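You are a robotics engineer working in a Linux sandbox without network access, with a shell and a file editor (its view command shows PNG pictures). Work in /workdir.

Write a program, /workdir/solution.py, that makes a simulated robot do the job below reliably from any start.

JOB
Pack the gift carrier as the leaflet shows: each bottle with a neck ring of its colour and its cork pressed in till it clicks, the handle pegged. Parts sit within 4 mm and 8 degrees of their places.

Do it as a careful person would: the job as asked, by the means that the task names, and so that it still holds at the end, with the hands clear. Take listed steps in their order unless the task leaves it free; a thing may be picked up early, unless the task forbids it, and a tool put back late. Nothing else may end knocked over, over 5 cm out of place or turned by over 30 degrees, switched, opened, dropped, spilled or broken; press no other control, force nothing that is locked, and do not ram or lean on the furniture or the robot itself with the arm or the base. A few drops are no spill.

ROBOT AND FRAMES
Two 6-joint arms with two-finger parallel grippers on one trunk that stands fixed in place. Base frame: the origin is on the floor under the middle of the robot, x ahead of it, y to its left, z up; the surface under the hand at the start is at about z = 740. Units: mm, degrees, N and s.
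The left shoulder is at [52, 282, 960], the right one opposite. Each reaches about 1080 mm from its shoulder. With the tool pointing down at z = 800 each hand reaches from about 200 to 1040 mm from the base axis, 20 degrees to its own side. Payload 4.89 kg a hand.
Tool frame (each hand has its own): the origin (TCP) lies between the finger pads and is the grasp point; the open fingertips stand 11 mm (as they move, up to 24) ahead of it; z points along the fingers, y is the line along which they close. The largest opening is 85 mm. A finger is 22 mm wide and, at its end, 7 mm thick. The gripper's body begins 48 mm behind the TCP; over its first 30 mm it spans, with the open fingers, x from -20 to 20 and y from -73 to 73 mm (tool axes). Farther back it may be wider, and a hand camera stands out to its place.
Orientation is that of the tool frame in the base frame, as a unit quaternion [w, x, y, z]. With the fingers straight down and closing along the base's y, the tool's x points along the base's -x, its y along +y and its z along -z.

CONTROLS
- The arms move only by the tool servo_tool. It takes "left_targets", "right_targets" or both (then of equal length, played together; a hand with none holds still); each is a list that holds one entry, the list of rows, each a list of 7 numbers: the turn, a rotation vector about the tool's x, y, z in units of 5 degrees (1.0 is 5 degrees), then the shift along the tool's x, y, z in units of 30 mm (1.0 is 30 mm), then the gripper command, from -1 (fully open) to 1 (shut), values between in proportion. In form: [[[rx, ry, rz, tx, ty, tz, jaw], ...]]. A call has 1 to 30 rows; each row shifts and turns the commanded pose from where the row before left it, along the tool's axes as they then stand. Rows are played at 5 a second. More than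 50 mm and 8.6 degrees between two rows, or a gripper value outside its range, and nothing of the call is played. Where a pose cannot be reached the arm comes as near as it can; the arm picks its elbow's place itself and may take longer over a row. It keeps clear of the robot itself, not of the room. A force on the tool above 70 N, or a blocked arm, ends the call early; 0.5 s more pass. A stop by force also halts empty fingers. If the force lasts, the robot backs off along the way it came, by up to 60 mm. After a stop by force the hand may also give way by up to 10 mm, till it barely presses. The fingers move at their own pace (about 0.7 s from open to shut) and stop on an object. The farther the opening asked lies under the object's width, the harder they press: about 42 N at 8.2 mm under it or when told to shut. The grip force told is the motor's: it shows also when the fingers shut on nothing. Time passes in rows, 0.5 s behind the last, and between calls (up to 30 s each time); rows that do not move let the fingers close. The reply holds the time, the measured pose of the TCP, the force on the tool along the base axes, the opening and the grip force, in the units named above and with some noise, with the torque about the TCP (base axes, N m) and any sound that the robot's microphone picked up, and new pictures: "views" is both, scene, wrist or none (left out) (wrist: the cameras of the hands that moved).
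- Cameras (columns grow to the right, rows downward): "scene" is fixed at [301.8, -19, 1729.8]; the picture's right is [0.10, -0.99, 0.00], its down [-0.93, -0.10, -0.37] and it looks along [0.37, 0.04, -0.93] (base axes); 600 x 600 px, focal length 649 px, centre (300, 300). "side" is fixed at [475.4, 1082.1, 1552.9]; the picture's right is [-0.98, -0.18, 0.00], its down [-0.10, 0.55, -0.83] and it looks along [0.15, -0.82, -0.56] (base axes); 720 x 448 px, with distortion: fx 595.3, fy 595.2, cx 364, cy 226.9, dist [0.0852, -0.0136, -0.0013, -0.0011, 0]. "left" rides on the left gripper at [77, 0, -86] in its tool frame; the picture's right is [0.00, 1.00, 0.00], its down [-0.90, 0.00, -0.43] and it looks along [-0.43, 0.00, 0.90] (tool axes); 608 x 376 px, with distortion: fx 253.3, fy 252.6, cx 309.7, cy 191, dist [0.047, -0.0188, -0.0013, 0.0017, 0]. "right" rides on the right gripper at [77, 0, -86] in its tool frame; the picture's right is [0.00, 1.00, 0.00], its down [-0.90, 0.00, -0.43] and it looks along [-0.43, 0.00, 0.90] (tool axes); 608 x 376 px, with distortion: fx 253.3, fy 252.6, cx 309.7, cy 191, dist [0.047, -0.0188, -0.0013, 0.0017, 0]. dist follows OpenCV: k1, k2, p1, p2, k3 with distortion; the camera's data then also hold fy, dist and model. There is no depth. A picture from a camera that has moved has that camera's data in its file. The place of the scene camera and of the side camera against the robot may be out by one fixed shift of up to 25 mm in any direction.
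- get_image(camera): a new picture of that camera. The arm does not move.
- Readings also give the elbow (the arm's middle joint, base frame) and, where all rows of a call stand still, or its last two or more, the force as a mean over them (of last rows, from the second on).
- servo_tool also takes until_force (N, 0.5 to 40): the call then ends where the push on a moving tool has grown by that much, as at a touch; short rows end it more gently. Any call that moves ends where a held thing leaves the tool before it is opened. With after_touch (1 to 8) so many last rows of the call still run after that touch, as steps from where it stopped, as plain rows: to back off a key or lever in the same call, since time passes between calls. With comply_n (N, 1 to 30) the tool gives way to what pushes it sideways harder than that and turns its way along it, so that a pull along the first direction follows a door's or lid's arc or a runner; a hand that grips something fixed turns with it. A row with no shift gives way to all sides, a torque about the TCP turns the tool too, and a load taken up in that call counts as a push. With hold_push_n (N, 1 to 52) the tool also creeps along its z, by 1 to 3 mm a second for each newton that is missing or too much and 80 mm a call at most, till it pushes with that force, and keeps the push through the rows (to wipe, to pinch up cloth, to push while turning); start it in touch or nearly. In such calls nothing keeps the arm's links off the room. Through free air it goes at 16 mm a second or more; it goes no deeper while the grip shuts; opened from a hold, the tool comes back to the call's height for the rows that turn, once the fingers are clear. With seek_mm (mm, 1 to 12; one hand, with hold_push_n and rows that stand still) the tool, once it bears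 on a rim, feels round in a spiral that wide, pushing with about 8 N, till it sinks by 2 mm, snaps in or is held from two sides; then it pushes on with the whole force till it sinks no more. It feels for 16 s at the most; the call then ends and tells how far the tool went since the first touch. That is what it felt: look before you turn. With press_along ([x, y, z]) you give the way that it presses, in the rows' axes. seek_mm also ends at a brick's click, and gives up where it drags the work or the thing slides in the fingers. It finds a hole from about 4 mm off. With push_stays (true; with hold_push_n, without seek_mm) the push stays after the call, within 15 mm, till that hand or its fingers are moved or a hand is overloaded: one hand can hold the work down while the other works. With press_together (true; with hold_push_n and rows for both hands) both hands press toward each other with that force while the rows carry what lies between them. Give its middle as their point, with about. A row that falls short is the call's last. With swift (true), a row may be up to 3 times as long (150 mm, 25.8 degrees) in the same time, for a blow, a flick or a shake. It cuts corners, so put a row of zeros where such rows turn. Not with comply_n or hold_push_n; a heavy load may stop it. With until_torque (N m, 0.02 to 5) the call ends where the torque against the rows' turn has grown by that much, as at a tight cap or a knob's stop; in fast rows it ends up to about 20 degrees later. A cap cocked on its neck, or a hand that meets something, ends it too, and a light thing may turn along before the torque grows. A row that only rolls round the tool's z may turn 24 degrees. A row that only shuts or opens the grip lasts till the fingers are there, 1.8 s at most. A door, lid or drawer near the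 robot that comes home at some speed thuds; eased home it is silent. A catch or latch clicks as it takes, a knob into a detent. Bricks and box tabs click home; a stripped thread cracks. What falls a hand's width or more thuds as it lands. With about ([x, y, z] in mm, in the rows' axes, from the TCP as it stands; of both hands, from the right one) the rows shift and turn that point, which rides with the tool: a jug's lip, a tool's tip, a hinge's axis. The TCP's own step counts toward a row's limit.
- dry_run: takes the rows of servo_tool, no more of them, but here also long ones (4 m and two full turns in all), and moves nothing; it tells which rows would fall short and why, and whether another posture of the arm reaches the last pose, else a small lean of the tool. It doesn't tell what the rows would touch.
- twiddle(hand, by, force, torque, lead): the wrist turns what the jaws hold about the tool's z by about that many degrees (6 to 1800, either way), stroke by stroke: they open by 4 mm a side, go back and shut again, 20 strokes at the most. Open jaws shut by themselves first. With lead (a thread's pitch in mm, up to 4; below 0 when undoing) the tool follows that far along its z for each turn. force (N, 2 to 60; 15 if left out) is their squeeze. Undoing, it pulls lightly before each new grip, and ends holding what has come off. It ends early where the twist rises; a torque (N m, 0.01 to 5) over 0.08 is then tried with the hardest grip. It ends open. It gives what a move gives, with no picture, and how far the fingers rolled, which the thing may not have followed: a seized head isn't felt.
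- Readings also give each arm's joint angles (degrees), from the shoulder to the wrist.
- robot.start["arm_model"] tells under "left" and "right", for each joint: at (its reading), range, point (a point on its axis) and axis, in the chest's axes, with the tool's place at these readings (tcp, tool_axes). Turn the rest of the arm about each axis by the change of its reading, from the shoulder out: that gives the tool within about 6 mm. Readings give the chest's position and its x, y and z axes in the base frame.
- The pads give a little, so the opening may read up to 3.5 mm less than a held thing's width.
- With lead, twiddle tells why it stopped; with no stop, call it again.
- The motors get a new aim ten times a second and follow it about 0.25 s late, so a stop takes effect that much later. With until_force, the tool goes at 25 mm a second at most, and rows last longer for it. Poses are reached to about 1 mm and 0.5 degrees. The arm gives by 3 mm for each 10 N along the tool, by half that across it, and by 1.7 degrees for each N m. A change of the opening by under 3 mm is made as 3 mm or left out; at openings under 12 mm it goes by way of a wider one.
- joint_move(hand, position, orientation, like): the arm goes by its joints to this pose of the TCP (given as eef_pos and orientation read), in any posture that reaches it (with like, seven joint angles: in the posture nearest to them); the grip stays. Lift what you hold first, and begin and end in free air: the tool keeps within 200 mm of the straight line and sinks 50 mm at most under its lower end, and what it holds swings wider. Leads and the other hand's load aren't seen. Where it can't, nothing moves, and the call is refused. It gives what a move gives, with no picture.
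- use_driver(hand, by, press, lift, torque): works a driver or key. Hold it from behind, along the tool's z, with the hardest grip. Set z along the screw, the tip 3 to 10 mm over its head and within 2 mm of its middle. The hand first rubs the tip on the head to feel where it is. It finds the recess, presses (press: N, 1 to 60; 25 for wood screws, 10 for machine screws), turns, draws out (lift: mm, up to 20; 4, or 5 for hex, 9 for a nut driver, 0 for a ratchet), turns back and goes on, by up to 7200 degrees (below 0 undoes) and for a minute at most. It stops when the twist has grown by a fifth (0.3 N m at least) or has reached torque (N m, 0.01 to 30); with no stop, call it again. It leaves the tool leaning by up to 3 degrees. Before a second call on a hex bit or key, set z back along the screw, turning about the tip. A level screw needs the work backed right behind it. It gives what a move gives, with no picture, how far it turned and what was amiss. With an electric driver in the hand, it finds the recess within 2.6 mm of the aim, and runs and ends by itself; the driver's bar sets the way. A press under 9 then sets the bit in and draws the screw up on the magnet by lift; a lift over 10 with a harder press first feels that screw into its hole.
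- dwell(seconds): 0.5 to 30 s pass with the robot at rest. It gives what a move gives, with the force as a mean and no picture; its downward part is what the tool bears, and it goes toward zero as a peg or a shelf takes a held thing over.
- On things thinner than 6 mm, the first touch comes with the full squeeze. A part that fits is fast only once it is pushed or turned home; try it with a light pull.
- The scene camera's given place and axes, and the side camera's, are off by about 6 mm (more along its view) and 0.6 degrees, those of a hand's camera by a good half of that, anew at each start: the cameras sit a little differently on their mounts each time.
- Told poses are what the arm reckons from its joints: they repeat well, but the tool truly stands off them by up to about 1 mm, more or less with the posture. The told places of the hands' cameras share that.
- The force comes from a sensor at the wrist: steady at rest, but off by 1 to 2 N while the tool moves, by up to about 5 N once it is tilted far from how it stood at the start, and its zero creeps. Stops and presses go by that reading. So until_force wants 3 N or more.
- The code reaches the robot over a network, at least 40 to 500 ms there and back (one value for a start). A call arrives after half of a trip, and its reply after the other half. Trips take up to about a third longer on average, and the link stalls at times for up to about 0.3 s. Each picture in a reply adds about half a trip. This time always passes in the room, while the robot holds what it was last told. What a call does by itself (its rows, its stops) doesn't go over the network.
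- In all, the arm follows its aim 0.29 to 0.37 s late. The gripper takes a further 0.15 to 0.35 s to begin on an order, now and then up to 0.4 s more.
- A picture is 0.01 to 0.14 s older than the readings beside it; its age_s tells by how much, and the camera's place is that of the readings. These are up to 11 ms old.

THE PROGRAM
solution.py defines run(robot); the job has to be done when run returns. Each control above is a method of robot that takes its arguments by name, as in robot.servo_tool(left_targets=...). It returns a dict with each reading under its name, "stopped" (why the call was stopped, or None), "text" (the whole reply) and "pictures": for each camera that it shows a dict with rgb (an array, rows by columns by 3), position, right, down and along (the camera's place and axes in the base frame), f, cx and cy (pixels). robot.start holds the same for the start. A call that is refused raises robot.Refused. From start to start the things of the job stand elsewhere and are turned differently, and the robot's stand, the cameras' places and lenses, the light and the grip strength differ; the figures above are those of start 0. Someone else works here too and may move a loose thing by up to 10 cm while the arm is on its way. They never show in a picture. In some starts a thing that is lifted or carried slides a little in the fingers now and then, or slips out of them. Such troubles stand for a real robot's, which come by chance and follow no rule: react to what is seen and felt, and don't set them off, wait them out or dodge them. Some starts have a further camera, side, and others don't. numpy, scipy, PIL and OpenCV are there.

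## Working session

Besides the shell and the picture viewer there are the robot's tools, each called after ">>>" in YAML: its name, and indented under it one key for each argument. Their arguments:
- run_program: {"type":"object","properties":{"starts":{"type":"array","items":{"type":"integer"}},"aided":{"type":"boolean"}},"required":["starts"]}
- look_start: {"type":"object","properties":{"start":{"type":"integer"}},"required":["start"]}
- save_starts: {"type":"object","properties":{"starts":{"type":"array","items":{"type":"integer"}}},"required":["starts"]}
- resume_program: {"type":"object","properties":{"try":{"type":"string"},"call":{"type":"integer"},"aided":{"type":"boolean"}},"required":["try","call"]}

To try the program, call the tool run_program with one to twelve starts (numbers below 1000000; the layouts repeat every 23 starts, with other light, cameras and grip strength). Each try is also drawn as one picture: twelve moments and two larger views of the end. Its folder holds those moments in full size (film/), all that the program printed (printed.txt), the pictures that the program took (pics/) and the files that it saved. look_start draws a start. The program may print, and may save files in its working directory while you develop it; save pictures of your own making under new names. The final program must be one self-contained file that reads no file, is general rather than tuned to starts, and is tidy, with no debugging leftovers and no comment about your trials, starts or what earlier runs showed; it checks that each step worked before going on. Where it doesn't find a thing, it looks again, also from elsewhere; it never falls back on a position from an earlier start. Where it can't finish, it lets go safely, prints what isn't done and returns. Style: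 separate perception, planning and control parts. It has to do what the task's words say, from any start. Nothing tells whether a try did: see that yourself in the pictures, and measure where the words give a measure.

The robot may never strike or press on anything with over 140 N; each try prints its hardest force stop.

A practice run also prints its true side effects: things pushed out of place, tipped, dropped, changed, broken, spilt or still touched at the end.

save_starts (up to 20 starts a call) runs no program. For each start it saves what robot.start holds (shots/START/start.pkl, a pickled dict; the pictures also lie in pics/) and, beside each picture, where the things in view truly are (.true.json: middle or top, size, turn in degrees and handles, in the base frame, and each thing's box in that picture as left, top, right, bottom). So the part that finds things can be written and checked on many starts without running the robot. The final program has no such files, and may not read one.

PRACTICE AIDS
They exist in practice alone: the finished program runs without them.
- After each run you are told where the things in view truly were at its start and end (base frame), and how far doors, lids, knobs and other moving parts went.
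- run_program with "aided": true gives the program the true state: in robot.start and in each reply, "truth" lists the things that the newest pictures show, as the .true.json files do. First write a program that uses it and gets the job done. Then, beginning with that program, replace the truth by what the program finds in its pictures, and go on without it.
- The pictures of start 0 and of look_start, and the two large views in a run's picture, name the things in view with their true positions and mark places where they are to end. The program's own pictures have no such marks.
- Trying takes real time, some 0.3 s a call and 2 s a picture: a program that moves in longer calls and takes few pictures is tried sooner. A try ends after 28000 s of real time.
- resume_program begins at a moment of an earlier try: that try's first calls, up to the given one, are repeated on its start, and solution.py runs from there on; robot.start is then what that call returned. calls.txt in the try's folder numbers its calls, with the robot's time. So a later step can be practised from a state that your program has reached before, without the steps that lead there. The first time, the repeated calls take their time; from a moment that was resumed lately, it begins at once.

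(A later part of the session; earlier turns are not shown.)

>>> run_program:
  starts: [69,62,65,67,68,75,77,80,60,64]
  aided: true

```text
start 69: the program ran to its end; ended at 1405 s after 584 calls; force stops 0; side effects: none; picture: runs/021_start69/film.png
truly, at the start (base frame, mm): bottle carrier middle [710.0, 109.0, 828.0], turned -91.0 degrees; slotted divider middle [567.0, 283.0, 772.0], turned -88.0 degrees; slotted divider middle [611.0, 285.0, 772.0], turned -88.0 degrees; small sloe gin bottle middle [444.0, 125.0, 800.0], turned 120.0 degrees; neck ring middle [554.0, 72.0, 746.0], turned 163.0 degrees; small sloe gin bottle middle [674.0, 267.0, 800.0], turned 6.0 degrees; neck ring middle [602.0, 127.0, 746.0], turned -97.0 degrees; small elderflower bottle middle [679.0, 355.0, 800.0], turned 24.0 degrees; neck ring middle [758.0, -23.0, 746.0], turned -81.0 degrees; small elderflower bottle middle [809.0, 126.0, 800.0], turned 90.0 degrees; neck ring middle [778.0, -256.0, 746.0], turned -109.0 degrees; handle bar middle [793.0, 227.0, 746.0], turned -163.0 degrees; brass peg middle [905.0, -105.0, 754.0], turned -73.0 degrees; brass peg middle [527.0, 16.0, 754.0], turned -99.0 degrees; cork stopper middle [838.0, 18.0, 753.0], turned -101.0 degrees; cork stopper middle [479.0, 200.0, 753.0], turned -5.0 degrees
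truly, at the end (base frame, mm): bottle carrier middle [712.0, 108.0, 828.0], turned -92.0 degrees; slotted divider middle [712.0, 109.0, 774.0], turned -92.0 degrees; slotted divider middle [711.0, 108.0, 774.0], turned 179.0 degrees; small sloe gin bottle middle [739.0, 132.0, 808.0], turned -1.0 degrees; neck ring middle [739.0, 132.0, 844.0], turned 177.0 degrees; small sloe gin bottle middle [687.0, 86.0, 808.0], turned 64.0 degrees; neck ring middle [687.0, 86.0, 844.0], turned -24.0 degrees; small elderflower bottle middle [738.0, 83.0, 808.0], turned 95.0 degrees; neck ring middle [738.0, 82.0, 844.0], turned -112.0 degrees; small elderflower bottle middle [687.0, 133.0, 808.0], turned 73.0 degrees; neck ring middle [687.0, 132.0, 844.0], turned 10.0 degrees; handle bar middle [712.0, 109.0, 898.0], turned -92.0 degrees; brass peg middle [710.0, 43.0, 903.0], turned 150.0 degrees; brass peg middle [714.0, 174.0, 903.0], turned -24.0 degrees; cork stopper middle [687.0, 133.0, 868.0], turned -12.0 degrees; cork stopper middle [739.0, 132.0, 868.0], turned -37.0 degrees
[353] cork has moved. [464] handle bar does not go through its slots. [530] left hand was stopped on its way: stopped in row 5 (left hand): the held thing left the tool; the commanded pose is now the measured one. [530] peg has slipped out of the fingers. | packed 17 home 17

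start 62: the program ran to its end; ended at 1418 s after 546 calls; force stops 0; side effects: none; picture: runs/021_start62/film.png
truly, at the start (base frame, mm): bottle carrier middle [844.0, 222.0, 828.0], turned -99.0 degrees; slotted divider middle [815.0, 385.0, 772.0], turned -83.0 degrees; slotted divider middle [858.0, 391.0, 772.0], turned -83.0 degrees; small sloe gin bottle middle [547.0, 262.0, 800.0], turned -139.0 degrees; neck ring middle [633.0, 97.0, 746.0], turned 89.0 degrees; small sloe gin bottle middle [956.0, 327.0, 800.0], turned -166.0 degrees; neck ring middle [680.0, 195.0, 746.0], turned 136.0 degrees; small elderflower bottle middle [978.0, 180.0, 800.0], turned -178.0 degrees; neck ring middle [692.0, -20.0, 746.0], turned -159.0 degrees; small elderflower bottle middle [622.0, 445.0, 800.0], turned 144.0 degrees; neck ring middle [745.0, 345.0, 746.0], turned 5.0 degrees; handle bar middle [964.0, -25.0, 746.0], turned 153.0 degrees; brass peg middle [911.0, 126.0, 754.0], turned 165.0 degrees; brass peg middle [726.0, 25.0, 754.0], turned -75.0 degrees; cork stopper middle [716.0, 124.0, 753.0], turned -180.0 degrees; cork stopper middle [954.0, 110.0, 753.0], turned 40.0 degrees
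truly, at the end (base frame, mm): bottle carrier middle [846.0, 234.0, 828.0], turned -101.0 degrees; slotted divider middle [846.0, 234.0, 774.0], turned -101.0 degrees; slotted divider middle [846.0, 234.0, 774.0], turned -11.0 degrees; small sloe gin bottle middle [875.0, 254.0, 808.0], turned -30.0 degrees; neck ring middle [817.0, 213.0, 844.0], turned -146.0 degrees; small sloe gin bottle middle [817.0, 214.0, 808.0], turned 139.0 degrees; neck ring middle [875.0, 254.0, 844.0], turned -172.0 degrees; small elderflower bottle middle [826.0, 264.0, 808.0], turned -54.0 degrees; neck ring middle [826.0, 263.0, 844.0], turned 175.0 degrees; small elderflower bottle middle [867.0, 202.0, 808.0], turned -152.0 degrees; neck ring middle [867.0, 202.0, 844.0], turned 9.0 degrees; handle bar middle [846.0, 235.0, 898.0], turned -100.0 degrees; brass peg middle [834.0, 170.0, 903.0], turned 65.0 degrees; brass peg middle [858.0, 299.0, 903.0], turned -160.0 degrees; cork stopper middle [817.0, 214.0, 868.0], turned 65.0 degrees; cork stopper middle [867.0, 202.0, 868.0], turned -45.0 degrees
[212] red ring is not where it was. [428] handle bar has slid in the fingers. | packed 17 home 17

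start 65: the program ran to its end; ended at 1467 s after 547 calls; force stops 0; side effects: none; picture: runs/021_start65/film.png
truly, at the start (base frame, mm): 
truly, at the end (base frame, mm): bottle carrier middle [797.0, 176.0, 828.0], turned 179.0 degrees; slotted divider middle [797.0, 176.0, 774.0], turned 179.0 degrees; slotted divider middle [797.0, 176.0, 774.0], turned -91.0 degrees; small sloe gin bottle middle [820.0, 151.0, 808.0], turned 3.0 degrees; neck ring middle [820.0, 151.0, 844.0], turned -30.0 degrees; small sloe gin bottle middle [774.0, 202.0, 808.0], turned 30.0 degrees; neck ring middle [774.0, 202.0, 844.0], turned -97.0 degrees; small elderflower bottle middle [823.0, 200.0, 808.0], turned 140.0 degrees; neck ring middle [824.0, 200.0, 844.0], turned 172.0 degrees; small elderflower bottle middle [771.0, 152.0, 808.0], turned -61.0 degrees; neck ring middle [771.0, 152.0, 844.0], turned 75.0 degrees; handle bar middle [796.0, 177.0, 898.0], turned -1.0 degrees; brass peg middle [730.0, 178.0, 903.0], turned -168.0 degrees; brass peg middle [862.0, 176.0, 903.0], turned -122.0 degrees; cork stopper middle [823.0, 200.0, 868.0], turned 14.0 degrees; cork stopper middle [820.0, 151.0, 868.0], turned 18.0 degrees
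[84] slot-down divider has slid in the fingers. [142] red bottle has slid in the fingers. [517] peg has moved. [524] peg has moved. | packed 17 home 17

start 67: the program ran to its end; ended at 1074 s after 424 calls; force stops 0; side effects: none; picture: runs/021_start67/film.png
truly, at the start (base frame, mm): bottle carrier middle [826.0, 67.0, 828.0], turned -115.0 degrees; slotted divider middle [634.0, 209.0, 772.0], turned -79.0 degrees; slotted divider middle [677.0, 217.0, 772.0], turned -79.0 degrees; small sloe gin bottle middle [591.0, 110.0, 800.0], turned -82.0 degrees; neck ring middle [664.0, 346.0, 746.0], turned 163.0 degrees; small sloe gin bottle middle [905.0, 313.0, 800.0], turned 25.0 degrees; neck ring middle [922.0, -173.0, 746.0], turned -48.0 degrees; small elderflower bottle middle [639.0, 26.0, 800.0], turned 16.0 degrees; neck ring middle [770.0, -305.0, 746.0], turned -27.0 degrees; small elderflower bottle middle [851.0, 207.0, 800.0], turned 145.0 degrees; neck ring middle [968.0, -90.0, 746.0], turned 6.0 degrees; handle bar middle [855.0, -149.0, 746.0], turned 90.0 degrees; brass peg middle [958.0, 45.0, 754.0], turned 97.0 degrees; brass peg middle [601.0, -119.0, 754.0], turned -26.0 degrees; cork stopper middle [506.0, 139.0, 753.0], turned -125.0 degrees; cork stopper middle [622.0, -171.0, 753.0], turned 80.0 degrees
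truly, at the end (base frame, mm): bottle carrier middle [827.0, 69.0, 828.0], turned -114.0 degrees; slotted divider middle [828.0, 69.0, 774.0], turned -114.0 degrees; slotted divider middle [827.0, 69.0, 774.0], turned 156.0 degrees; small sloe gin bottle middle [860.0, 83.0, 808.0], turned -152.0 degrees; neck ring middle [861.0, 84.0, 844.0], turned 20.0 degrees; small sloe gin bottle middle [797.0, 57.0, 808.0], turned -135.0 degrees; neck ring middle [797.0, 58.0, 844.0], turned 2.0 degrees; small elderflower bottle middle [840.0, 34.0, 808.0], turned 97.0 degrees; neck ring middle [840.0, 34.0, 844.0], turned 159.0 degrees; small elderflower bottle middle [813.0, 101.0, 808.0], turned 121.0 degrees; neck ring middle [813.0, 102.0, 844.0], turned 12.0 degrees; handle bar middle [855.0, -149.0, 746.0], turned 90.0 degrees; brass peg middle [958.0, 45.0, 754.0], turned 97.0 degrees; brass peg middle [601.0, -119.0, 754.0], turned -26.0 degrees; cork stopper middle [813.0, 101.0, 868.0], turned -89.0 degrees; cork stopper middle [622.0, -171.0, 753.0], turned 80.0 degrees
[342] left hand falls short of its goal. [350] left hand falls short of its goal. [358] left hand falls short of its goal. [367] left hand falls short of its goal. [377] right hand falls short of its goal. [385] right hand falls short of its goal. [394] right hand falls short of its goal. [404] left hand falls short of its goal. [413] right hand falls short of its goal. [422] left hand falls short of its goal. RuntimeError('too many setbacks') | packed 12 home 11

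start 68: the program ran to its end; ended at 1462 s after 578 calls; force stops 0; side effects: none; picture: runs/021_start68/film.png
truly, at the start (base frame, mm): bottle carrier middle [834.0, 109.0, 828.0], turned 37.0 degrees; slotted divider middle [712.0, 293.0, 772.0], turned -94.0 degrees; slotted divider middle [756.0, 289.0, 772.0], turned -94.0 degrees; small sloe gin bottle middle [829.0, 360.0, 800.0], turned -116.0 degrees; neck ring middle [961.0, -45.0, 746.0], turned 124.0 degrees; small sloe gin bottle middle [708.0, 148.0, 800.0], turned 176.0 degrees; neck ring middle [641.0, 232.0, 746.0], turned 105.0 degrees; small elderflower bottle middle [958.0, 334.0, 800.0], turned -60.0 degrees; neck ring middle [690.0, -23.0, 746.0], turned -144.0 degrees; small elderflower bottle middle [890.0, 258.0, 800.0], turned -41.0 degrees; neck ring middle [968.0, 66.0, 746.0], turned -91.0 degrees; handle bar middle [971.0, -187.0, 746.0], turned -64.0 degrees; brass peg middle [896.0, 326.0, 754.0], turned -20.0 degrees; brass peg middle [886.0, -35.0, 754.0], turned -90.0 degrees; cork stopper middle [616.0, -149.0, 753.0], turned -105.0 degrees; cork stopper middle [637.0, 180.0, 753.0], turned -81.0 degrees
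truly, at the end (base frame, mm): bottle carrier middle [835.0, 110.0, 828.0], turned 37.0 degrees; slotted divider middle [834.0, 110.0, 774.0], turned 37.0 degrees; slotted divider middle [834.0, 111.0, 774.0], turned -52.0 degrees; small sloe gin bottle middle [799.0, 114.0, 808.0], turned -125.0 degrees; neck ring middle [870.0, 106.0, 844.0], turned 131.0 degrees; small sloe gin bottle middle [870.0, 105.0, 808.0], turned 6.0 degrees; neck ring middle [799.0, 114.0, 844.0], turned 37.0 degrees; small elderflower bottle middle [831.0, 75.0, 808.0], turned -54.0 degrees; neck ring middle [831.0, 75.0, 844.0], turned -47.0 degrees; small elderflower bottle middle [837.0, 146.0, 808.0], turned -63.0 degrees; neck ring middle [837.0, 146.0, 844.0], turned -23.0 degrees; handle bar middle [835.0, 110.0, 898.0], turned 37.0 degrees; brass peg middle [887.0, 151.0, 903.0], turned 108.0 degrees; brass peg middle [782.0, 70.0, 903.0], turned -52.0 degrees; cork stopper middle [837.0, 146.0, 868.0], turned 97.0 degrees; cork stopper middle [831.0, 75.0, 868.0], turned 76.0 degrees
[52] slot-up divider met something on the way to its place. [251] red ring is not where it was. [534] peg has slid in the fingers. | packed 17 home 17

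start 75: the program ran to its end; ended at 1114 s after 457 calls; force stops 0; side effects: none; picture: runs/021_start75/film.png
truly, at the start (base frame, mm): bottle carrier middle [795.0, 5.0, 828.0], turned -89.0 degrees; slotted divider middle [639.0, 178.0, 772.0], turned -106.0 degrees; slotted divider middle [681.0, 166.0, 772.0], turned -106.0 degrees; small sloe gin bottle middle [677.0, 289.0, 800.0], turned 26.0 degrees; neck ring middle [864.0, 114.0, 746.0], turned 123.0 degrees; small sloe gin bottle middle [908.0, -34.0, 800.0], turned -180.0 degrees; neck ring middle [605.0, -165.0, 746.0], turned -180.0 degrees; small elderflower bottle middle [670.0, 31.0, 800.0], turned -83.0 degrees; neck ring middle [937.0, -102.0, 746.0], turned -20.0 degrees; small elderflower bottle middle [812.0, 179.0, 800.0], turned -71.0 degrees; neck ring middle [940.0, -258.0, 746.0], turned 156.0 degrees; handle bar middle [861.0, -197.0, 746.0], turned -79.0 degrees; brass peg middle [618.0, -5.0, 754.0], turned 10.0 degrees; brass peg middle [926.0, -172.0, 754.0], turned -19.0 degrees; cork stopper middle [560.0, 42.0, 753.0], turned -1.0 degrees; cork stopper middle [627.0, -242.0, 753.0], turned 20.0 degrees
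truly, at the end (base frame, mm): bottle carrier middle [796.0, 7.0, 828.0], turned -89.0 degrees; slotted divider middle [795.0, 6.0, 774.0], turned 91.0 degrees; slotted divider middle [795.0, 7.0, 774.0], turned -179.0 degrees; small sloe gin bottle middle [822.0, 34.0, 808.0], turned 43.0 degrees; neck ring middle [822.0, 34.0, 844.0], turned -25.0 degrees; small sloe gin bottle middle [773.0, -21.0, 808.0], turned 91.0 degrees; neck ring middle [773.0, -20.0, 844.0], turned -164.0 degrees; small elderflower bottle middle [770.0, 30.0, 808.0], turned -156.0 degrees; neck ring middle [771.0, 29.0, 844.0], turned 42.0 degrees; small elderflower bottle middle [823.0, -17.0, 808.0], turned -26.0 degrees; neck ring middle [822.0, -16.0, 844.0], turned -173.0 degrees; handle bar middle [861.0, -197.0, 746.0], turned -79.0 degrees; brass peg middle [618.0, -5.0, 754.0], turned 10.0 degrees; brass peg middle [926.0, -172.0, 754.0], turned -19.0 degrees; cork stopper middle [773.0, -21.0, 868.0], turned 165.0 degrees; cork stopper middle [823.0, -17.0, 868.0], turned -130.0 degrees
[372] right hand falls short of its goal. [380] right hand falls short of its goal. [389] right hand falls short of its goal. [398] left hand falls short of its goal. [407] left hand falls short of its goal. [417] right hand falls short of its goal. [426] right hand falls short of its goal. [436] left hand falls short of its goal. [445] left hand falls short of its goal. [455] cork has not clicked. RuntimeError('too many setbacks') | packed 13 home 12

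start 77: the program ran to its end; ended at 1018 s after 410 calls; force stops 0; side effects: none; picture: runs/021_start77/film.png
truly, at the start (base frame, mm): bottle carrier middle [807.0, 7.0, 828.0], turned -92.0 degrees; slotted divider middle [646.0, 137.0, 772.0], turned -95.0 degrees; slotted divider middle [690.0, 134.0, 772.0], turned -95.0 degrees; small sloe gin bottle middle [681.0, 2.0, 800.0], turned 59.0 degrees; neck ring middle [773.0, 178.0, 746.0], turned -137.0 degrees; small sloe gin bottle middle [553.0, 114.0, 800.0], turned 75.0 degrees; neck ring middle [941.0, -216.0, 746.0], turned -51.0 degrees; small elderflower bottle middle [617.0, 272.0, 800.0], turned -170.0 degrees; neck ring middle [687.0, -78.0, 746.0], turned 114.0 degrees; small elderflower bottle middle [879.0, 131.0, 800.0], turned 150.0 degrees; neck ring middle [862.0, -218.0, 746.0], turned -89.0 degrees; handle bar middle [976.0, 14.0, 746.0], turned -74.0 degrees; brass peg middle [926.0, -144.0, 754.0], turned -104.0 degrees; brass peg middle [911.0, -40.0, 754.0], turned -137.0 degrees; cork stopper middle [884.0, -94.0, 753.0], turned 23.0 degrees; cork stopper middle [870.0, -168.0, 753.0], turned 36.0 degrees
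truly, at the end (base frame, mm): bottle carrier middle [805.0, 5.0, 828.0], turned -92.0 degrees; slotted divider middle [805.0, 5.0, 774.0], turned 88.0 degrees; slotted divider middle [805.0, 5.0, 774.0], turned 178.0 degrees; small sloe gin bottle middle [780.0, -18.0, 808.0], turned 178.0 degrees; neck ring middle [781.0, -18.0, 844.0], turned -35.0 degrees; small sloe gin bottle middle [832.0, 28.0, 808.0], turned -33.0 degrees; neck ring middle [832.0, 29.0, 844.0], turned 51.0 degrees; small elderflower bottle middle [829.0, -23.0, 808.0], turned 38.0 degrees; neck ring middle [829.0, -24.0, 844.0], turned 171.0 degrees; small elderflower bottle middle [781.0, 31.0, 808.0], turned -92.0 degrees; neck ring middle [781.0, 30.0, 844.0], turned 103.0 degrees; handle bar middle [976.0, 14.0, 746.0], turned -74.0 degrees; brass peg middle [926.0, -144.0, 754.0], turned -104.0 degrees; brass peg middle [911.0, -40.0, 754.0], turned -137.0 degrees; cork stopper middle [780.0, -18.0, 868.0], turned -130.0 degrees; cork stopper middle [870.0, -168.0, 753.0], turned 36.0 degrees
[200] fingers missed the red ring. [331] right hand falls short of its goal. [339] right hand falls short of its goal. [348] right hand falls short of its goal. [358] cork has not clicked. [369] cork has not clicked. [378] left hand falls short of its goal. [386] left hand falls short of its goal. [395] left hand falls short of its goal. [406] right hand falls short of its goal. RuntimeError('too many setbacks') | packed 11 home 10

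start 80: the program ran to its end; ended at 1334 s after 520 calls; force stops 0; side effects: none; picture: runs/021_start80/film.png
truly, at the start (base frame, mm): bottle carrier middle [594.0, 55.0, 828.0], turned -47.0 degrees; slotted divider middle [607.0, 237.0, 772.0], turned -95.0 degrees; slotted divider middle [651.0, 233.0, 772.0], turned -95.0 degrees; small sloe gin bottle middle [422.0, -27.0, 800.0], turned -72.0 degrees; neck ring middle [339.0, -41.0, 746.0], turned 22.0 degrees; small sloe gin bottle middle [749.0, 93.0, 800.0], turned 120.0 degrees; neck ring middle [519.0, 174.0, 746.0], turned -83.0 degrees; small elderflower bottle middle [440.0, 231.0, 800.0], turned -91.0 degrees; neck ring middle [521.0, -124.0, 746.0], turned -147.0 degrees; small elderflower bottle middle [736.0, 316.0, 800.0], turned 108.0 degrees; neck ring middle [382.0, -181.0, 746.0], turned 142.0 degrees; handle bar middle [715.0, -233.0, 746.0], turned 91.0 degrees; brass peg middle [486.0, 20.0, 754.0], turned -20.0 degrees; brass peg middle [547.0, -276.0, 754.0], turned 128.0 degrees; cork stopper middle [522.0, -226.0, 753.0], turned 139.0 degrees; cork stopper middle [602.0, -279.0, 753.0], turned -74.0 degrees
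truly, at the end (base frame, mm): bottle carrier middle [596.0, 56.0, 828.0], turned -47.0 degrees; slotted divider middle [596.0, 56.0, 774.0], turned 133.0 degrees; slotted divider middle [596.0, 56.0, 774.0], turned -137.0 degrees; small sloe gin bottle middle [593.0, 21.0, 808.0], turned -105.0 degrees; neck ring middle [593.0, 21.0, 844.0], turned 155.0 degrees; small sloe gin bottle middle [598.0, 91.0, 808.0], turned 73.0 degrees; neck ring middle [598.0, 91.0, 844.0], turned 169.0 degrees; small elderflower bottle middle [561.0, 55.0, 808.0], turned -33.0 degrees; neck ring middle [630.0, 56.0, 844.0], turned 150.0 degrees; small elderflower bottle middle [630.0, 55.0, 808.0], turned -135.0 degrees; neck ring middle [560.0, 55.0, 844.0], turned -100.0 degrees; handle bar middle [596.0, 55.0, 898.0], turned -48.0 degrees; brass peg middle [552.0, 105.0, 903.0], turned -143.0 degrees; brass peg middle [640.0, 7.0, 903.0], turned -115.0 degrees; cork stopper middle [593.0, 21.0, 868.0], turned 47.0 degrees; cork stopper middle [561.0, 55.0, 868.0], turned -46.0 degrees
[418] handle bar has slid in the fingers. | packed 17 home 17

start 60: the program ran to its end; ended at 1730 s after 541 calls; force stops 0; side effects: none; picture: runs/021_start60/film.png
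truly, at the start (base frame, mm): 
truly, at the end (base frame, mm): bottle carrier middle [764.0, 51.0, 828.0], turned 139.0 degrees; slotted divider middle [657.0, 214.0, 772.0], turned -97.0 degrees; slotted divider middle [701.0, 207.0, 772.0], turned -97.0 degrees; small sloe gin bottle middle [607.0, 66.0, 800.0], turned 54.0 degrees; neck ring middle [571.0, 203.0, 746.0], turned 171.0 degrees; small sloe gin bottle middle [832.0, 255.0, 800.0], turned -107.0 degrees; neck ring middle [692.0, -175.0, 746.0], turned -10.0 degrees; small elderflower bottle middle [811.0, 352.0, 800.0], turned -162.0 degrees; neck ring middle [542.0, -174.0, 746.0], turned -89.0 degrees; small elderflower bottle middle [872.0, 178.0, 800.0], turned 69.0 degrees; neck ring middle [668.0, -256.0, 746.0], turned 0.0 degrees; handle bar middle [905.0, 24.0, 746.0], turned -75.0 degrees; brass peg middle [595.0, -22.0, 754.0], turned -172.0 degrees; brass peg middle [949.0, -228.0, 754.0], turned 127.0 degrees; cork stopper middle [772.0, 192.0, 753.0], turned -15.0 degrees; cork stopper middle [678.0, -328.0, 753.0], turned -78.0 degrees
[41] left hand was stopped on its way: stopped in row 5 (left hand): the held thing left the tool; the commanded pose is now the measured one. [41] slot-up divider has slipped out of the fingers. [106] slot-up divider cannot be found. [169] slot-up divider cannot be found. [230] slot-up divider cannot be found. [291] slot-up divider cannot be found. [355] slot-up divider cannot be found. [416] slot-up divider cannot be found. [479] slot-up divider cannot be found. [540] slot-up divider cannot be | packed 0 home 0

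start 64: the program ran to its end; ended at 1289 s after 510 calls; force stops 0; side effects: none; picture: runs/021_start64/film.png
truly, at the start (base frame, mm): 
truly, at the end (base frame, mm): bottle carrier middle [824.0, 227.0, 828.0], turned -93.0 degrees; slotted divider middle [824.0, 227.0, 774.0], turned 87.0 degrees; slotted divider middle [824.0, 227.0, 774.0], turned 177.0 degrees; small sloe gin bottle middle [798.0, 202.0, 808.0], turned -74.0 degrees; neck ring middle [852.0, 251.0, 844.0], turned -156.0 degrees; small sloe gin bottle middle [852.0, 252.0, 808.0], turned -23.0 degrees; neck ring middle [798.0, 203.0, 844.0], turned -142.0 degrees; small elderflower bottle middle [800.0, 252.0, 808.0], turned 156.0 degrees; neck ring middle [801.0, 252.0, 844.0], turned -123.0 degrees; small elderflower bottle middle [849.0, 202.0, 808.0], turned -40.0 degrees; neck ring middle [849.0, 202.0, 844.0], turned 4.0 degrees; handle bar middle [824.0, 228.0, 898.0], turned -92.0 degrees; brass peg middle [827.0, 293.0, 903.0], turned -158.0 degrees; brass peg middle [821.0, 162.0, 903.0], turned 56.0 degrees; cork stopper middle [849.0, 202.0, 868.0], turned -41.0 degrees; cork stopper middle [852.0, 252.0, 868.0], turned 32.0 degrees
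 | packed 17 home 17
```

```bash
cd /workdir; ls; wc -l src/*; cat src/e_control.py
```

```text
__pycache__
dev
ed.py
inhand.pkl
lib.py
mk.sh
mont.py
pics
plan_all.txt
runs
scenes
scenes_old
sh.py
shots
solution.py
src
src_013
src_014
src_016
src_018
start0
t1.py
t10.py
t11.py
t12.py
t13.py
t14.py
t15.py
t16.py
t17.py
t18.py
t19.py
t2.py
t20.py
t21.py
t22.py
t23.py
t24.py
t25.py
t26.py
t27.py
t28.py
t29.py
t3.py
t30.py
t31.py
t32.py
t33.py
t34.py
t35.py
t36.py
t37.py
t4.py
t5.py
t6.py
t7.py
t8.py
t9.py
tr.py
v
vl.py
   196 src/a_geometry.py
   236 src/b_parts.py
   590 src/c_perception.py
   552 src/d_planning.py
   123 src/e_control.py
   392 src/f_job.py
  2089 total


# ======================================================================================
# Control
# ======================================================================================

FULL_OPENING = 85.0


class Setback(Exception):
    """A step did not go as planned; the job goes on from what is known now."""


class Hand:
    """One arm with its gripper and camera. The servo's rows are steps, so the commanded pose is kept here."""

    def __init__(self, robot, name):
        self.robot, self.name, self.arm, self.camera, self.heard = robot, name, ARMS[name], None, ""
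        self.read(robot.start)
        self.aim, self.opening = self.pose, min(self.width, FULL_OPENING)

    def read(self, reply):
        w, x, y, z = reply[f"{self.name}_orientation"]
        rotation = Rotation.from_quat([x, y, z, w])
        self.picture = (reply.get("pictures") or {}).get(self.name)
        if self.picture:
            axes = np.array([self.picture[axis] for axis in ("right", "down", "along")], float).T
            rotation = Rotation.from_matrix(axes @ CAMERA_MOUNT[:3, :3].T)
        self.pose = pose(reply[f"{self.name}_eef_pos"], rotation.as_matrix())
        self.width = reply[f"{self.name}_gripper_width"]
        self.force = np.array(reply.get(f"{self.name}_mean force", reply[f"{self.name}_ft_force"]), float)
        self.stopped = reply["stopped"]
        self.heard += str(reply.get("heard", ""))

    def play(self, frames, views="none", **options):
        """Sends the hand through these poses, a row for each. Returns whether something stopped it."""
        for first in range(0, len(frames), 30):
            path, jaw = [self.aim, *frames[first:first + 30]], float(1 - 2 * self.opening / FULL_OPENING)
            steps = [inverse(a) @ b for a, b in zip(path[:-1], path[1:])]
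            rows = [[*(rotation_vector(step) / 5).tolist(), *(step[:3, 3] / 30).tolist(), jaw] for step in steps]
            try:
                self.read(self.robot.servo_tool(**{f"{self.name}_targets": [rows]}, views=views, **options))
            except self.robot.Refused as refusal:
                raise Setback(f"a move of the {self.name} hand was refused: {refusal}") from refusal
            self.aim = self.halted_on(path) if self.stopped else path[-1]
            distance, angle = separation(self.aim, self.pose)
            if "hold_push_n" in options or distance > 4 or angle > 2:
                self.aim = self.pose
            if self.stopped:
                return True
        return False

    def halted_on(self, path):
        """The commanded pose after a stop: on the line of the row that was stopped, as far as the tool got."""
        row = re.search(r"row (\d+)", self.stopped)
        if not row or not 0 < int(row[1]) < len(path):
            return self.pose
        a, b = path[int(row[1]) - 1], path[int(row[1])]
        line = b[:3, 3] - a[:3, 3]
        return between(a, b, (self.pose[:3, 3] - a[:3, 3]) @ line / max(line @ line, 0.25))

    def follow(self, frames, step, eased=False, **options):
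        """Moves along these poses by rows of at most this length; the tool leans where it couldn't reach otherwise."""
        frames = np.array([self.aim, *self.arm.within_reach(np.array(frames))])
        turns = Rotation.from_matrix(frames[:, :3, :3])
        gaps = np.maximum(np.linalg.norm(np.diff(frames[:, :3, 3], axis=0), axis=1) / step,
                          np.degrees((turns[:-1].inv() * turns[1:]).magnitude()) / min(step, 7.5))
        marks = np.concatenate([[0], np.cumsum(gaps + 1e-6)])
        shares = np.linspace(0, 1, int(marks[-1] * (1.6 if eased else 1)) + 2)[1:]
        samples = marks[-1] * ((1 - np.cos(np.pi * shares)) / 2 if eased else shares)
        positions = np.stack([np.interp(samples, marks, frames[:, axis, 3]) for axis in range(3)], axis=1)
        return self.play([pose(*both) for both in zip(positions, Slerp(marks, turns)(samples).as_matrix())], **options)

    def settle(self):
        """In free air, takes the difference between commanded and reached pose beyond the servo's play as drift."""
        offset = self.pose[:3, 3] - self.aim[:3, 3]
        twist = Rotation.from_matrix(self.pose[:3, :3] @ self.aim[:3, :3].T).as_rotvec(degrees=True)
        drift = nudge(np.concatenate([offset - offset.clip(-0.5, 0.5), twist - twist.clip(-0.25, 0.25)]))
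        self.aim = pose(self.aim[:3, 3] + drift[:3, 3], drift[:3, :3] @ self.aim[:3, :3])

    def check_arrival(self, frame):
        if separation(self.pose, frame)[0] > 8:
            raise Setback(f"the {self.name} hand falls short of its goal")

    def fly(self, frames, step=45.0):
        """A move through free air."""
        if self.follow(frames, step, eased=True):
            raise Setback(f"the {self.name} hand was stopped on its way: {self.stopped}")
        self.settle()

    def feel(self, frame, force=4.0, step=4.0):
        """Moves straight to the pose unless it touches something first. Returns whether it did."""
        has_touched = self.follow([frame], step, until_force=force)
        if not has_touched:
            self.check_arrival(frame)
        return has_touched

    def resting_force(self):
        self.play([self.aim] * 3)
        return self.force

    def push(self, frame, free):
        """Like feel, also for what gives way so easily that only the force at rest, against the free one, tells of it."""
        way = unit(frame[:3, 3] - self.aim[:3, 3])
        return self.feel(frame, step=3) or (free - self.resting_force()) @ way > 1.8

    def press_down(self, depth):
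        """Presses straight down, harder and harder, till something snaps in. Returns whether that was heard."""
        self.heard, end = "", raised(self.aim, -depth)
        for force in (20, 40):
            if not self.feel(end, force, step=2) or "snap" in self.heard:
                return "snap" in self.heard
        self.play([self.aim] * 10, hold_push_n=52, press_along=(-self.aim[2, :3]).tolist())
        return "snap" in self.heard

    def set_opening(self, width):
        self.opening = float(np.clip(width, 0, FULL_OPENING))
        self.play([self.aim])

    def look(self):
        self.play([self.aim], views="wrist")
        self.camera = self.camera or Camera(self.picture)
        return View(self.camera, self.picture["rgb"], self.pose, self.width)
```

```bash
cd /workdir; cat src/f_job.py
```

```text
# ======================================================================================
# The job
# ======================================================================================

SURVEY = [(480, 380, 15), (720, 400, 20), (850, 270, 0), (780, 230, -80), (780, 70, -15), (620, 60, 70), (520, 70, -10)]
SURVEY_HEIGHT = 1040.0
CENTRING_TOLERANCE = 0.9
SEEN_EDGE_ON = (LOWER_DIVIDER, UPPER_DIVIDER, BAR)


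def probes(kind):
    """Changes of a part's pose with which to try its seat, the likeliest first."""
    if kind.is_round:
        offsets = np.vstack([np.zeros(3), circle(2.0, count=6), circle(3.8, count=10), circle(5.6, count=14)])
    else:
        offsets = sorted(itertools.product(np.arange(-2.4, 2.5, 0.8), (-1.0, 0.0, 1.0), [0.0]),
                         key=lambda offset: np.hypot(offset[0], 1.7 * offset[1]))
    return [pose(offset) for offset in offsets]


def bar_probes(is_entering):
    """The same for the bar: it is shifted before the first slot, and swung about that once it is in."""
    steps = [(0, 0), (0, 1), (0, -1), (1, 0), (-1, 0), (0, 2), (0, -2)]
    return [shift(0, 2 * y, 2 * z) if is_entering else turn("y", 1.3 * z) @ turn("z", 1.3 * y) for y, z in steps]


class Job:
    def __init__(self, robot):
        self.hands = {name: Hand(robot, name) for name in ARMS}
        self.scene = Scene()
        self.chance, self.attempt = np.random.default_rng(0), None

    # ---- Getting about ----

    def held_by(self, hand):
        return next((thing for thing in self.scene.things if thing.holder is hand), None)

    def bulk(self, hand):
        """Points over the hand and what it holds, and the terrain that they have to stay clear of."""
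        load, points = self.held_by(hand), hand_points(round(hand.width))
        if load:
            points = np.vstack([points, apply(load.seat, thing_points(load.kind))])
        return points, Terrain(self.scene, load)

    def move(self, hand, goal):
        if max(separation(hand.aim, hand.arm.within_reach(goal))) < 2:
            return
        route = plan_route(hand.arm, hand.aim, goal, *self.bulk(hand))
        if route is None:
            raise Setback(f"there is no route for the {hand.name} hand")
        for frames in route:
            hand.fly(frames)

    def go(self, hand, goal):
        """Moves one hand, once the other is out of its way."""
        for other in self.hands.values():
            if other is not hand:
                self.move(other, other.arm.parking)
        self.move(hand, goal)

    def approach(self, hand, goal):
        """The same for the pose from which a step begins; it is noted in case the step fails."""
        self.attempt = hand.arm, goal
        self.go(hand, goal)
        hand.check_arrival(goal)

    # ---- Looking ----

    def viewpoints(self, scatter=0.0):
        """Hands and poses from which, all together, the whole table shows."""
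        spots = np.array(SURVEY) + scatter * self.chance.uniform(-1, 1, (len(SURVEY), 3)) * (60, 60, 50)
        return [(hand, shift(x, y * hand.arm.side, SURVEY_HEIGHT) @ turn("z", yaw * hand.arm.side) @ DOWN)
                for hand in self.hands.values() for x, y, yaw in spots]

    def views_from(self, viewpoints):
        """A view from each of the viewpoints that can be reached."""
        for hand, frame in viewpoints:
            load, (points, terrain) = self.held_by(hand), self.bulk(hand)
            frame = raised(frame, terrain.rise(frame, points, TRAVEL_HEIGHT))
            if plan_route(hand.arm, hand.aim, frame, points, terrain) is not None:
                self.go(hand, frame)
                if not load and hand.opening < FULL_OPENING:
                    hand.set_opening(FULL_OPENING)
                view = hand.look()
                if load:
                    view.blind |= grown(view.silhouette([load]), 6)
                yield view

    def survey(self):
        """Looks over the whole table, and again from elsewhere till the carrier and the rack are found."""
        views = []
        for hand in self.hands.values():
            hand.fly([raised(hand.aim, max(0.0, SURVEY_HEIGHT + 20 - hand.aim[2, 3])), hand.arm.parking])
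        for scatter in (0.0, 1.0, 1.0):
            views += self.views_from(self.viewpoints(scatter))
            self.scene.first_survey(views)
            if self.scene.carrier.is_found and self.scene.rack.is_found:
                return self.scene.tell_dividers_apart(views)
        raise Setback("the carrier or the rack of dividers cannot be found")

    def find_missing(self):
        """Looks for what is missing, first near where it was last, then all over and from elsewhere."""
        for scatter in (0.0, 1.0):
            spots = [thing.last_pose[:3, 3] for thing in self.scene.missing if thing.last_pose is not None]
            viewpoints, views = self.viewpoints(scatter), []
            if spots:
                viewpoints.sort(key=lambda viewpoint: np.linalg.norm(viewpoint[1][:3, 3] - spots[0]))
            for view in self.views_from(viewpoints):
                views.append(view)
                self.scene.review(view)
                if len(views) % 3 == 0 or len(views) == len(viewpoints):
                    self.scene.search(views, self.scene.missing)
                    if not self.scene.missing:
                        return

    def watch(self, thing, view):
        """Fits a thing anew in a view; it is a setback if the thing is gone or has moved far."""
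        root, before = thing, thing.pose
        while root.holder is not None:
            root = root.holder
        if not self.scene.refit(thing, view):
            self.scene.forget(root)
            raise Setback(f"the {root} is not where it was")
        distance, angle = separation(before, thing.pose)
        if distance > 8 or angle > 10:
            raise Setback(f"the {root} has moved")

    # ---- Taking a part ----

    def grasp(self, thing, leg):
        """Comes down on a part, looking twice on the way, and shuts the fingers on it."""
        hand, width, missing = self.hands[leg.hand], leg.width, self.scene.missing
        self.approach(hand, raised(thing.pose @ leg.take, leg.lift))
        hand.set_opening(width + APPROACH_GAP)
        view = hand.look()
        self.watch(thing, view)
        self.scene.review(view)
        if self.scene.missing != missing:
            raise Setback(f"the {self.scene.missing[0]} is not where it was")
        hand.fly([raised(thing.pose @ leg.take, height) for height in (leg.lift, LOOK_HEIGHT)])
        self.watch(thing, hand.look())
        tool = thing.pose @ leg.take
        hand.fly([raised(tool, LOOK_HEIGHT - 5)])
        if hand.feel(tool):
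            if hand.pose[2, 3] > tool[2, 3] + 3:
                raise Setback(f"the fingers met something on the way to the {thing}")
            hand.fly([raised(hand.aim, 1)])
        hand.set_opening(0)
        if abs(hand.width - width) > max(2.0, 0.15 * width):
            hand.set_opening(width + APPROACH_GAP)
            hand.fly([raised(hand.aim, LOOK_HEIGHT)], 15)
            if thing.holder is None:
                self.scene.forget(thing)
            raise Setback(f"the fingers missed the {thing}")
        thing.holder, thing.seat = hand, between_pads(thing, hand.pose, leg.take)
        thing.width, thing.tries = width, 0

    def take(self, thing, leg):
        self.grasp(thing, leg)
        thing.holder.fly([raised(thing.holder.aim, 20)], 8)

    def check_grip(self, thing):
        if thing.holder.width < 0.6 * thing.width:
            self.scene.forget(thing)
            raise Setback(f"the {thing} has slipped out of the fingers")

    def inspect(self, thing):
        """Shows a held part to the other hand's camera. Returns whether it has slid in the fingers."""
        hand = thing.holder
        other = next(other for other in self.hands.values() if other is not hand)
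        self.go(hand, hand.arm.showing(hand.aim))
        other.set_opening(FULL_OPENING)
        self.move(other, other.arm.watching)
        views = [other.look(), hand.look()]
        self.check_grip(thing)
        return self.scene.fit_from_both_hands(thing, views)

    # ---- Leaving a part ----

    def sight(self, thing, station):
        """Looks how the part sits in the hand and where its place is. Returns the tool's poses for the way there."""
        view = thing.holder.look()
        self.check_grip(thing)
        if self.scene.fit_in_hand(thing, view):
            raise Setback(f"the {thing} has slid in the fingers")
        if station.holder:
            self.watch(station.holder, view)
        return station.present_way() @ inverse(thing.seat)

    def leave(self, thing, leg):
        """Carries a held part to the leg's end, and lets go of it there."""
        hand, station = thing.holder, leg.end
        thing.seat, thing.tries = thing.seat @ leg.take @ inverse(leg.leave), thing.tries + 1
        self.approach(hand, raised(station.present_way()[0] @ inverse(thing.seat), leg.hover))
        tools = self.sight(thing, station)
        hand.fly([raised(tools[0], leg.hover), raised(tools[0], min(leg.hover, station.headroom))])
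        is_level = not is_above(station.way[-2], station.pose)
        for stage in range(1 if is_level else len(tools) - 1):
            if hand.feel(tools[stage], step=5 if stage == 0 else 3):
                raise Setback(f"the {thing} met something on the way to its place")
            tools = self.sight(thing, station)
            hand.fly([tools[stage]], 2)
        hand.heard = ""
        (self.thread if is_level else self.lower)(thing, station)
        self.release(thing, station)

    def lower(self, thing, station):
        """Lowers a part into its seat; where it lands on an edge, it is lifted and tried a little aside."""
        hand, (above, seat) = thing.holder, station.present_way()[-2:]
        tolerance = 0.0 if station.drop else 0.35 * (above[2, 3] - seat[2, 3])
        for attempt, probe in enumerate(probes(thing.kind)[:7 if thing.tries == 1 else None]):
            tool = seat @ probe @ inverse(thing.seat)
            if attempt:
                hand.fly([raised(hand.aim, 2.5), raised(tool, hand.aim[2, 3] + 2.5 - tool[2, 3])], 3)
            has_landed = hand.feel(raised(tool, 0 if station.drop else -3), step=1.5)
            if not has_landed or station.holder is None or thing.pose[2, 3] - seat[2, 3] < tolerance:
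                return
        raise Setback(f"the {thing} does not go into its place")

    def thread(self, bar, station):
        """Pushes the bar through the one slot and into the other; after a setback it is drawn out again."""
        hand = bar.holder
        free, trail = hand.resting_force(), [hand.aim]
        try:
            for stage in range(1, len(station.way)):
                self.push_on(bar, station, stage, free)
                trail.append(hand.aim)
        except Setback:
            if bar.holder is hand:
                hand.follow(trail[::-1], 4)
            raise

    def push_on(self, bar, station, stage, free):
        """One stage of that. The probe that got through, and any sideways force, tell how the bar truly sits."""
        hand = bar.holder
        for probe in bar_probes(stage < 3)[:1 if bar.tries == 1 else None]:
            way = station.present_way()
            start, end = way[stage - 1:stage + 1] @ probe @ inverse(bar.seat)
            hand.fly([start], 2)
            if not hand.push(end, free):
                pressure = (hand.force - free) @ way[stage][:3, :3] * (0, 1, 1)
                ease = 0.4 * (pressure - pressure.clip(-0.4, 0.4))
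                bar.seat = inverse(moved(end, way[stage][:3, :3] @ ease.clip(-1, 1))) @ way[stage]
                return
            self.check_grip(bar)
            hand.fly([start], 3)
            self.watch(station.holder, hand.look())
        raise Setback(f"the {bar} does not go through its slots")

    def release(self, thing, station):
        hand, seat = thing.holder, raised(station.present_way()[-1], -station.drop)
        offset = thing.pose[:3, 3] - seat[:3, 3]
        hand.set_opening(thing.width + RELEASE_GAP)
        thing.put(moved(seat, offset.clip(-1.5, 1.5) * (1, 1, 0)), station.holder)
        thing.is_home = is_packed(thing) and (thing.kind not in (CORK, BAR) or "snap" in hand.heard)
        hand.fly([raised(hand.aim, LOOK_HEIGHT)], 15)
        view = hand.look()
        self.watch(thing, view)
        if thing.holder and self.scene.is_astray(thing, view):
            self.scene.forget(thing)
            raise Setback(f"the {thing} is not where it was left")

    def set_down(self, thing):
        """Lowers a held part, however it sits in the fingers, over a free spot as far as it goes, and lets go."""
        hand = thing.holder
        tool = plan_setting_down(thing, self.bulk(hand)[0], self.scene)
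        self.go(hand, raised(tool, LOOK_HEIGHT))
        hand.feel(tool)
        hand.set_opening(thing.width + RELEASE_GAP)
        self.scene.forget(thing)
        hand.fly([raised(hand.aim, LOOK_HEIGHT)], 15)

    def carry(self, thing, leg=None):
        """Takes a held part along the leg; without one, or after a slide, to the best place for the grip as it is."""
        if (leg is None or thing.kind in SEEN_EDGE_ON) and self.inspect(thing):
            leg = None
        leg = leg or thing.tries < 5 and plan_leaving(thing, self.scene, may_pack=thing.tries < 3)
        return self.leave(thing, leg) if leg else self.set_down(thing)

    # ---- Bringing a part home ----

    def press_in(self, cork):
        """Presses a cork, which stands in its bottle, with the shut fingertips till it clicks."""
        plan = plan_pressing(cork, self.scene)
        if plan is None:
            raise Setback(f"the {cork} cannot be reached to press it")
        hand, tips = self.hands[plan[0]], plan[1]
        hand.set_opening(0)
        self.approach(hand, raised(cork.pose @ tips, LOOK_HEIGHT))
        self.watch(cork, hand.look())
        tool = cork.pose @ tips
        hand.fly([raised(tool, LOOK_HEIGHT), raised(tool, 10)], 10)
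        cork.is_home = hand.press_down(10 + 22)
        hand.fly([raised(tool, LOOK_HEIGHT)], 10)
        if not cork.is_home:
            raise Setback(f"the {cork} has not clicked")

    def centre(self, bar):
        """Slides the bar along its slots till there is room for a peg at both ends."""
        leg, carrier = plan_centring(bar, self.scene), self.scene.carrier
        if leg is None:
            raise Setback(f"the {bar} cannot be reached to centre it")
        self.grasp(bar, leg)
        hand, place = bar.holder, carrier.pose
        try:
            for _ in range(3):
                view = hand.look()
                self.scene.fit_in_hand(bar, view)
                self.watch(carrier, view)
                place = carrier.pose
                excess = apply(inverse(place), bar.middle)[0]
                if abs(excess) < 0.6 or hand.feel(moved(hand.aim, -excess * place[:3, 0]), 6, step=2):
                    break
        finally:
            excess = apply(inverse(place), bar.middle)[0]
            hand.set_opening(bar.width + RELEASE_GAP)
            bar.holder, bar.seat = carrier, shift(excess) @ leg.end.seats[-1]
        hand.fly([raised(hand.aim, LOOK_HEIGHT)], 15)
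        self.watch(bar, hand.look())
        bar.is_home = abs(bar.seat[0, 3]) < CENTRING_TOLERANCE

    # ---- The steps of the leaflet ----

    def advance(self, waiting):
        """Takes one of the waiting parts one leg farther, or home."""
        for thing in waiting:
            if isinstance(thing.holder, Hand):
                self.check_grip(thing)
        if self.scene.missing:
            self.find_missing()
        if not self.scene.carrier.is_found:
            raise Setback("the carrier cannot be found")
        for thing in waiting:
            if isinstance(thing.holder, Hand):
                return self.carry(thing)
            if is_packed(thing):
                return self.press_in(thing) if thing.kind is CORK else self.centre(thing)
        for thing in waiting:
            legs = thing.is_found and plan_packing(thing, self.scene)
            if legs:
                self.take(thing, legs[0])
                return self.carry(thing, legs[0])
        if not waiting[0].is_found:
            raise Setback(f"the {waiting[0]} cannot be found")
        if waiting[0].holder is None:
            self.scene.forget(waiting[0])
        raise Setback(f"the {waiting[0]} cannot be reached")

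    def pack(self, kind):
        """Packs all the parts of a kind. A way that fails after another has is shunned from then on."""
        parts, has_failed = self.scene.of(kind), False
        for _ in range(10 + 4 * len(parts)):
            try:
                self.advance([thing for thing in parts if not thing.is_home])
                has_failed = False
            except Setback as setback:
                print(f"Setback: {setback}.")
                if has_failed and self.attempt:
                    self.scene.shunned.append(self.attempt)
                has_failed, self.attempt = True, None
            if all(thing.is_home for thing in parts):
                return
        raise Setback(f"the step with the {kind.name} keeps failing")

    def withdraw(self):
        """Lets go of whatever is still held, and takes the hands away."""
        for hand in sorted(self.hands.values(), key=lambda hand: self.held_by(hand) is None):
            try:
                if self.held_by(hand):
                    self.set_down(self.held_by(hand))
                self.move(hand, hand.arm.parking)
            except Setback as setback:
                print(f"Setback: {setback}.")

    def report(self):
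        undone = [str(thing) for kind in PACKING_ORDER for thing in self.scene.of(kind) if not thing.is_home]
        print(f"Not packed: {', '.join(undone)}." if undone else "The carrier is packed.")


def run(robot):
    job = Job(robot)
    try:
        job.survey()
        for kind in PACKING_ORDER:
            job.pack(kind)
    except Setback as setback:
        print(f"Giving up: {setback}.")
    finally:
        job.withdraw()
        job.report()
```

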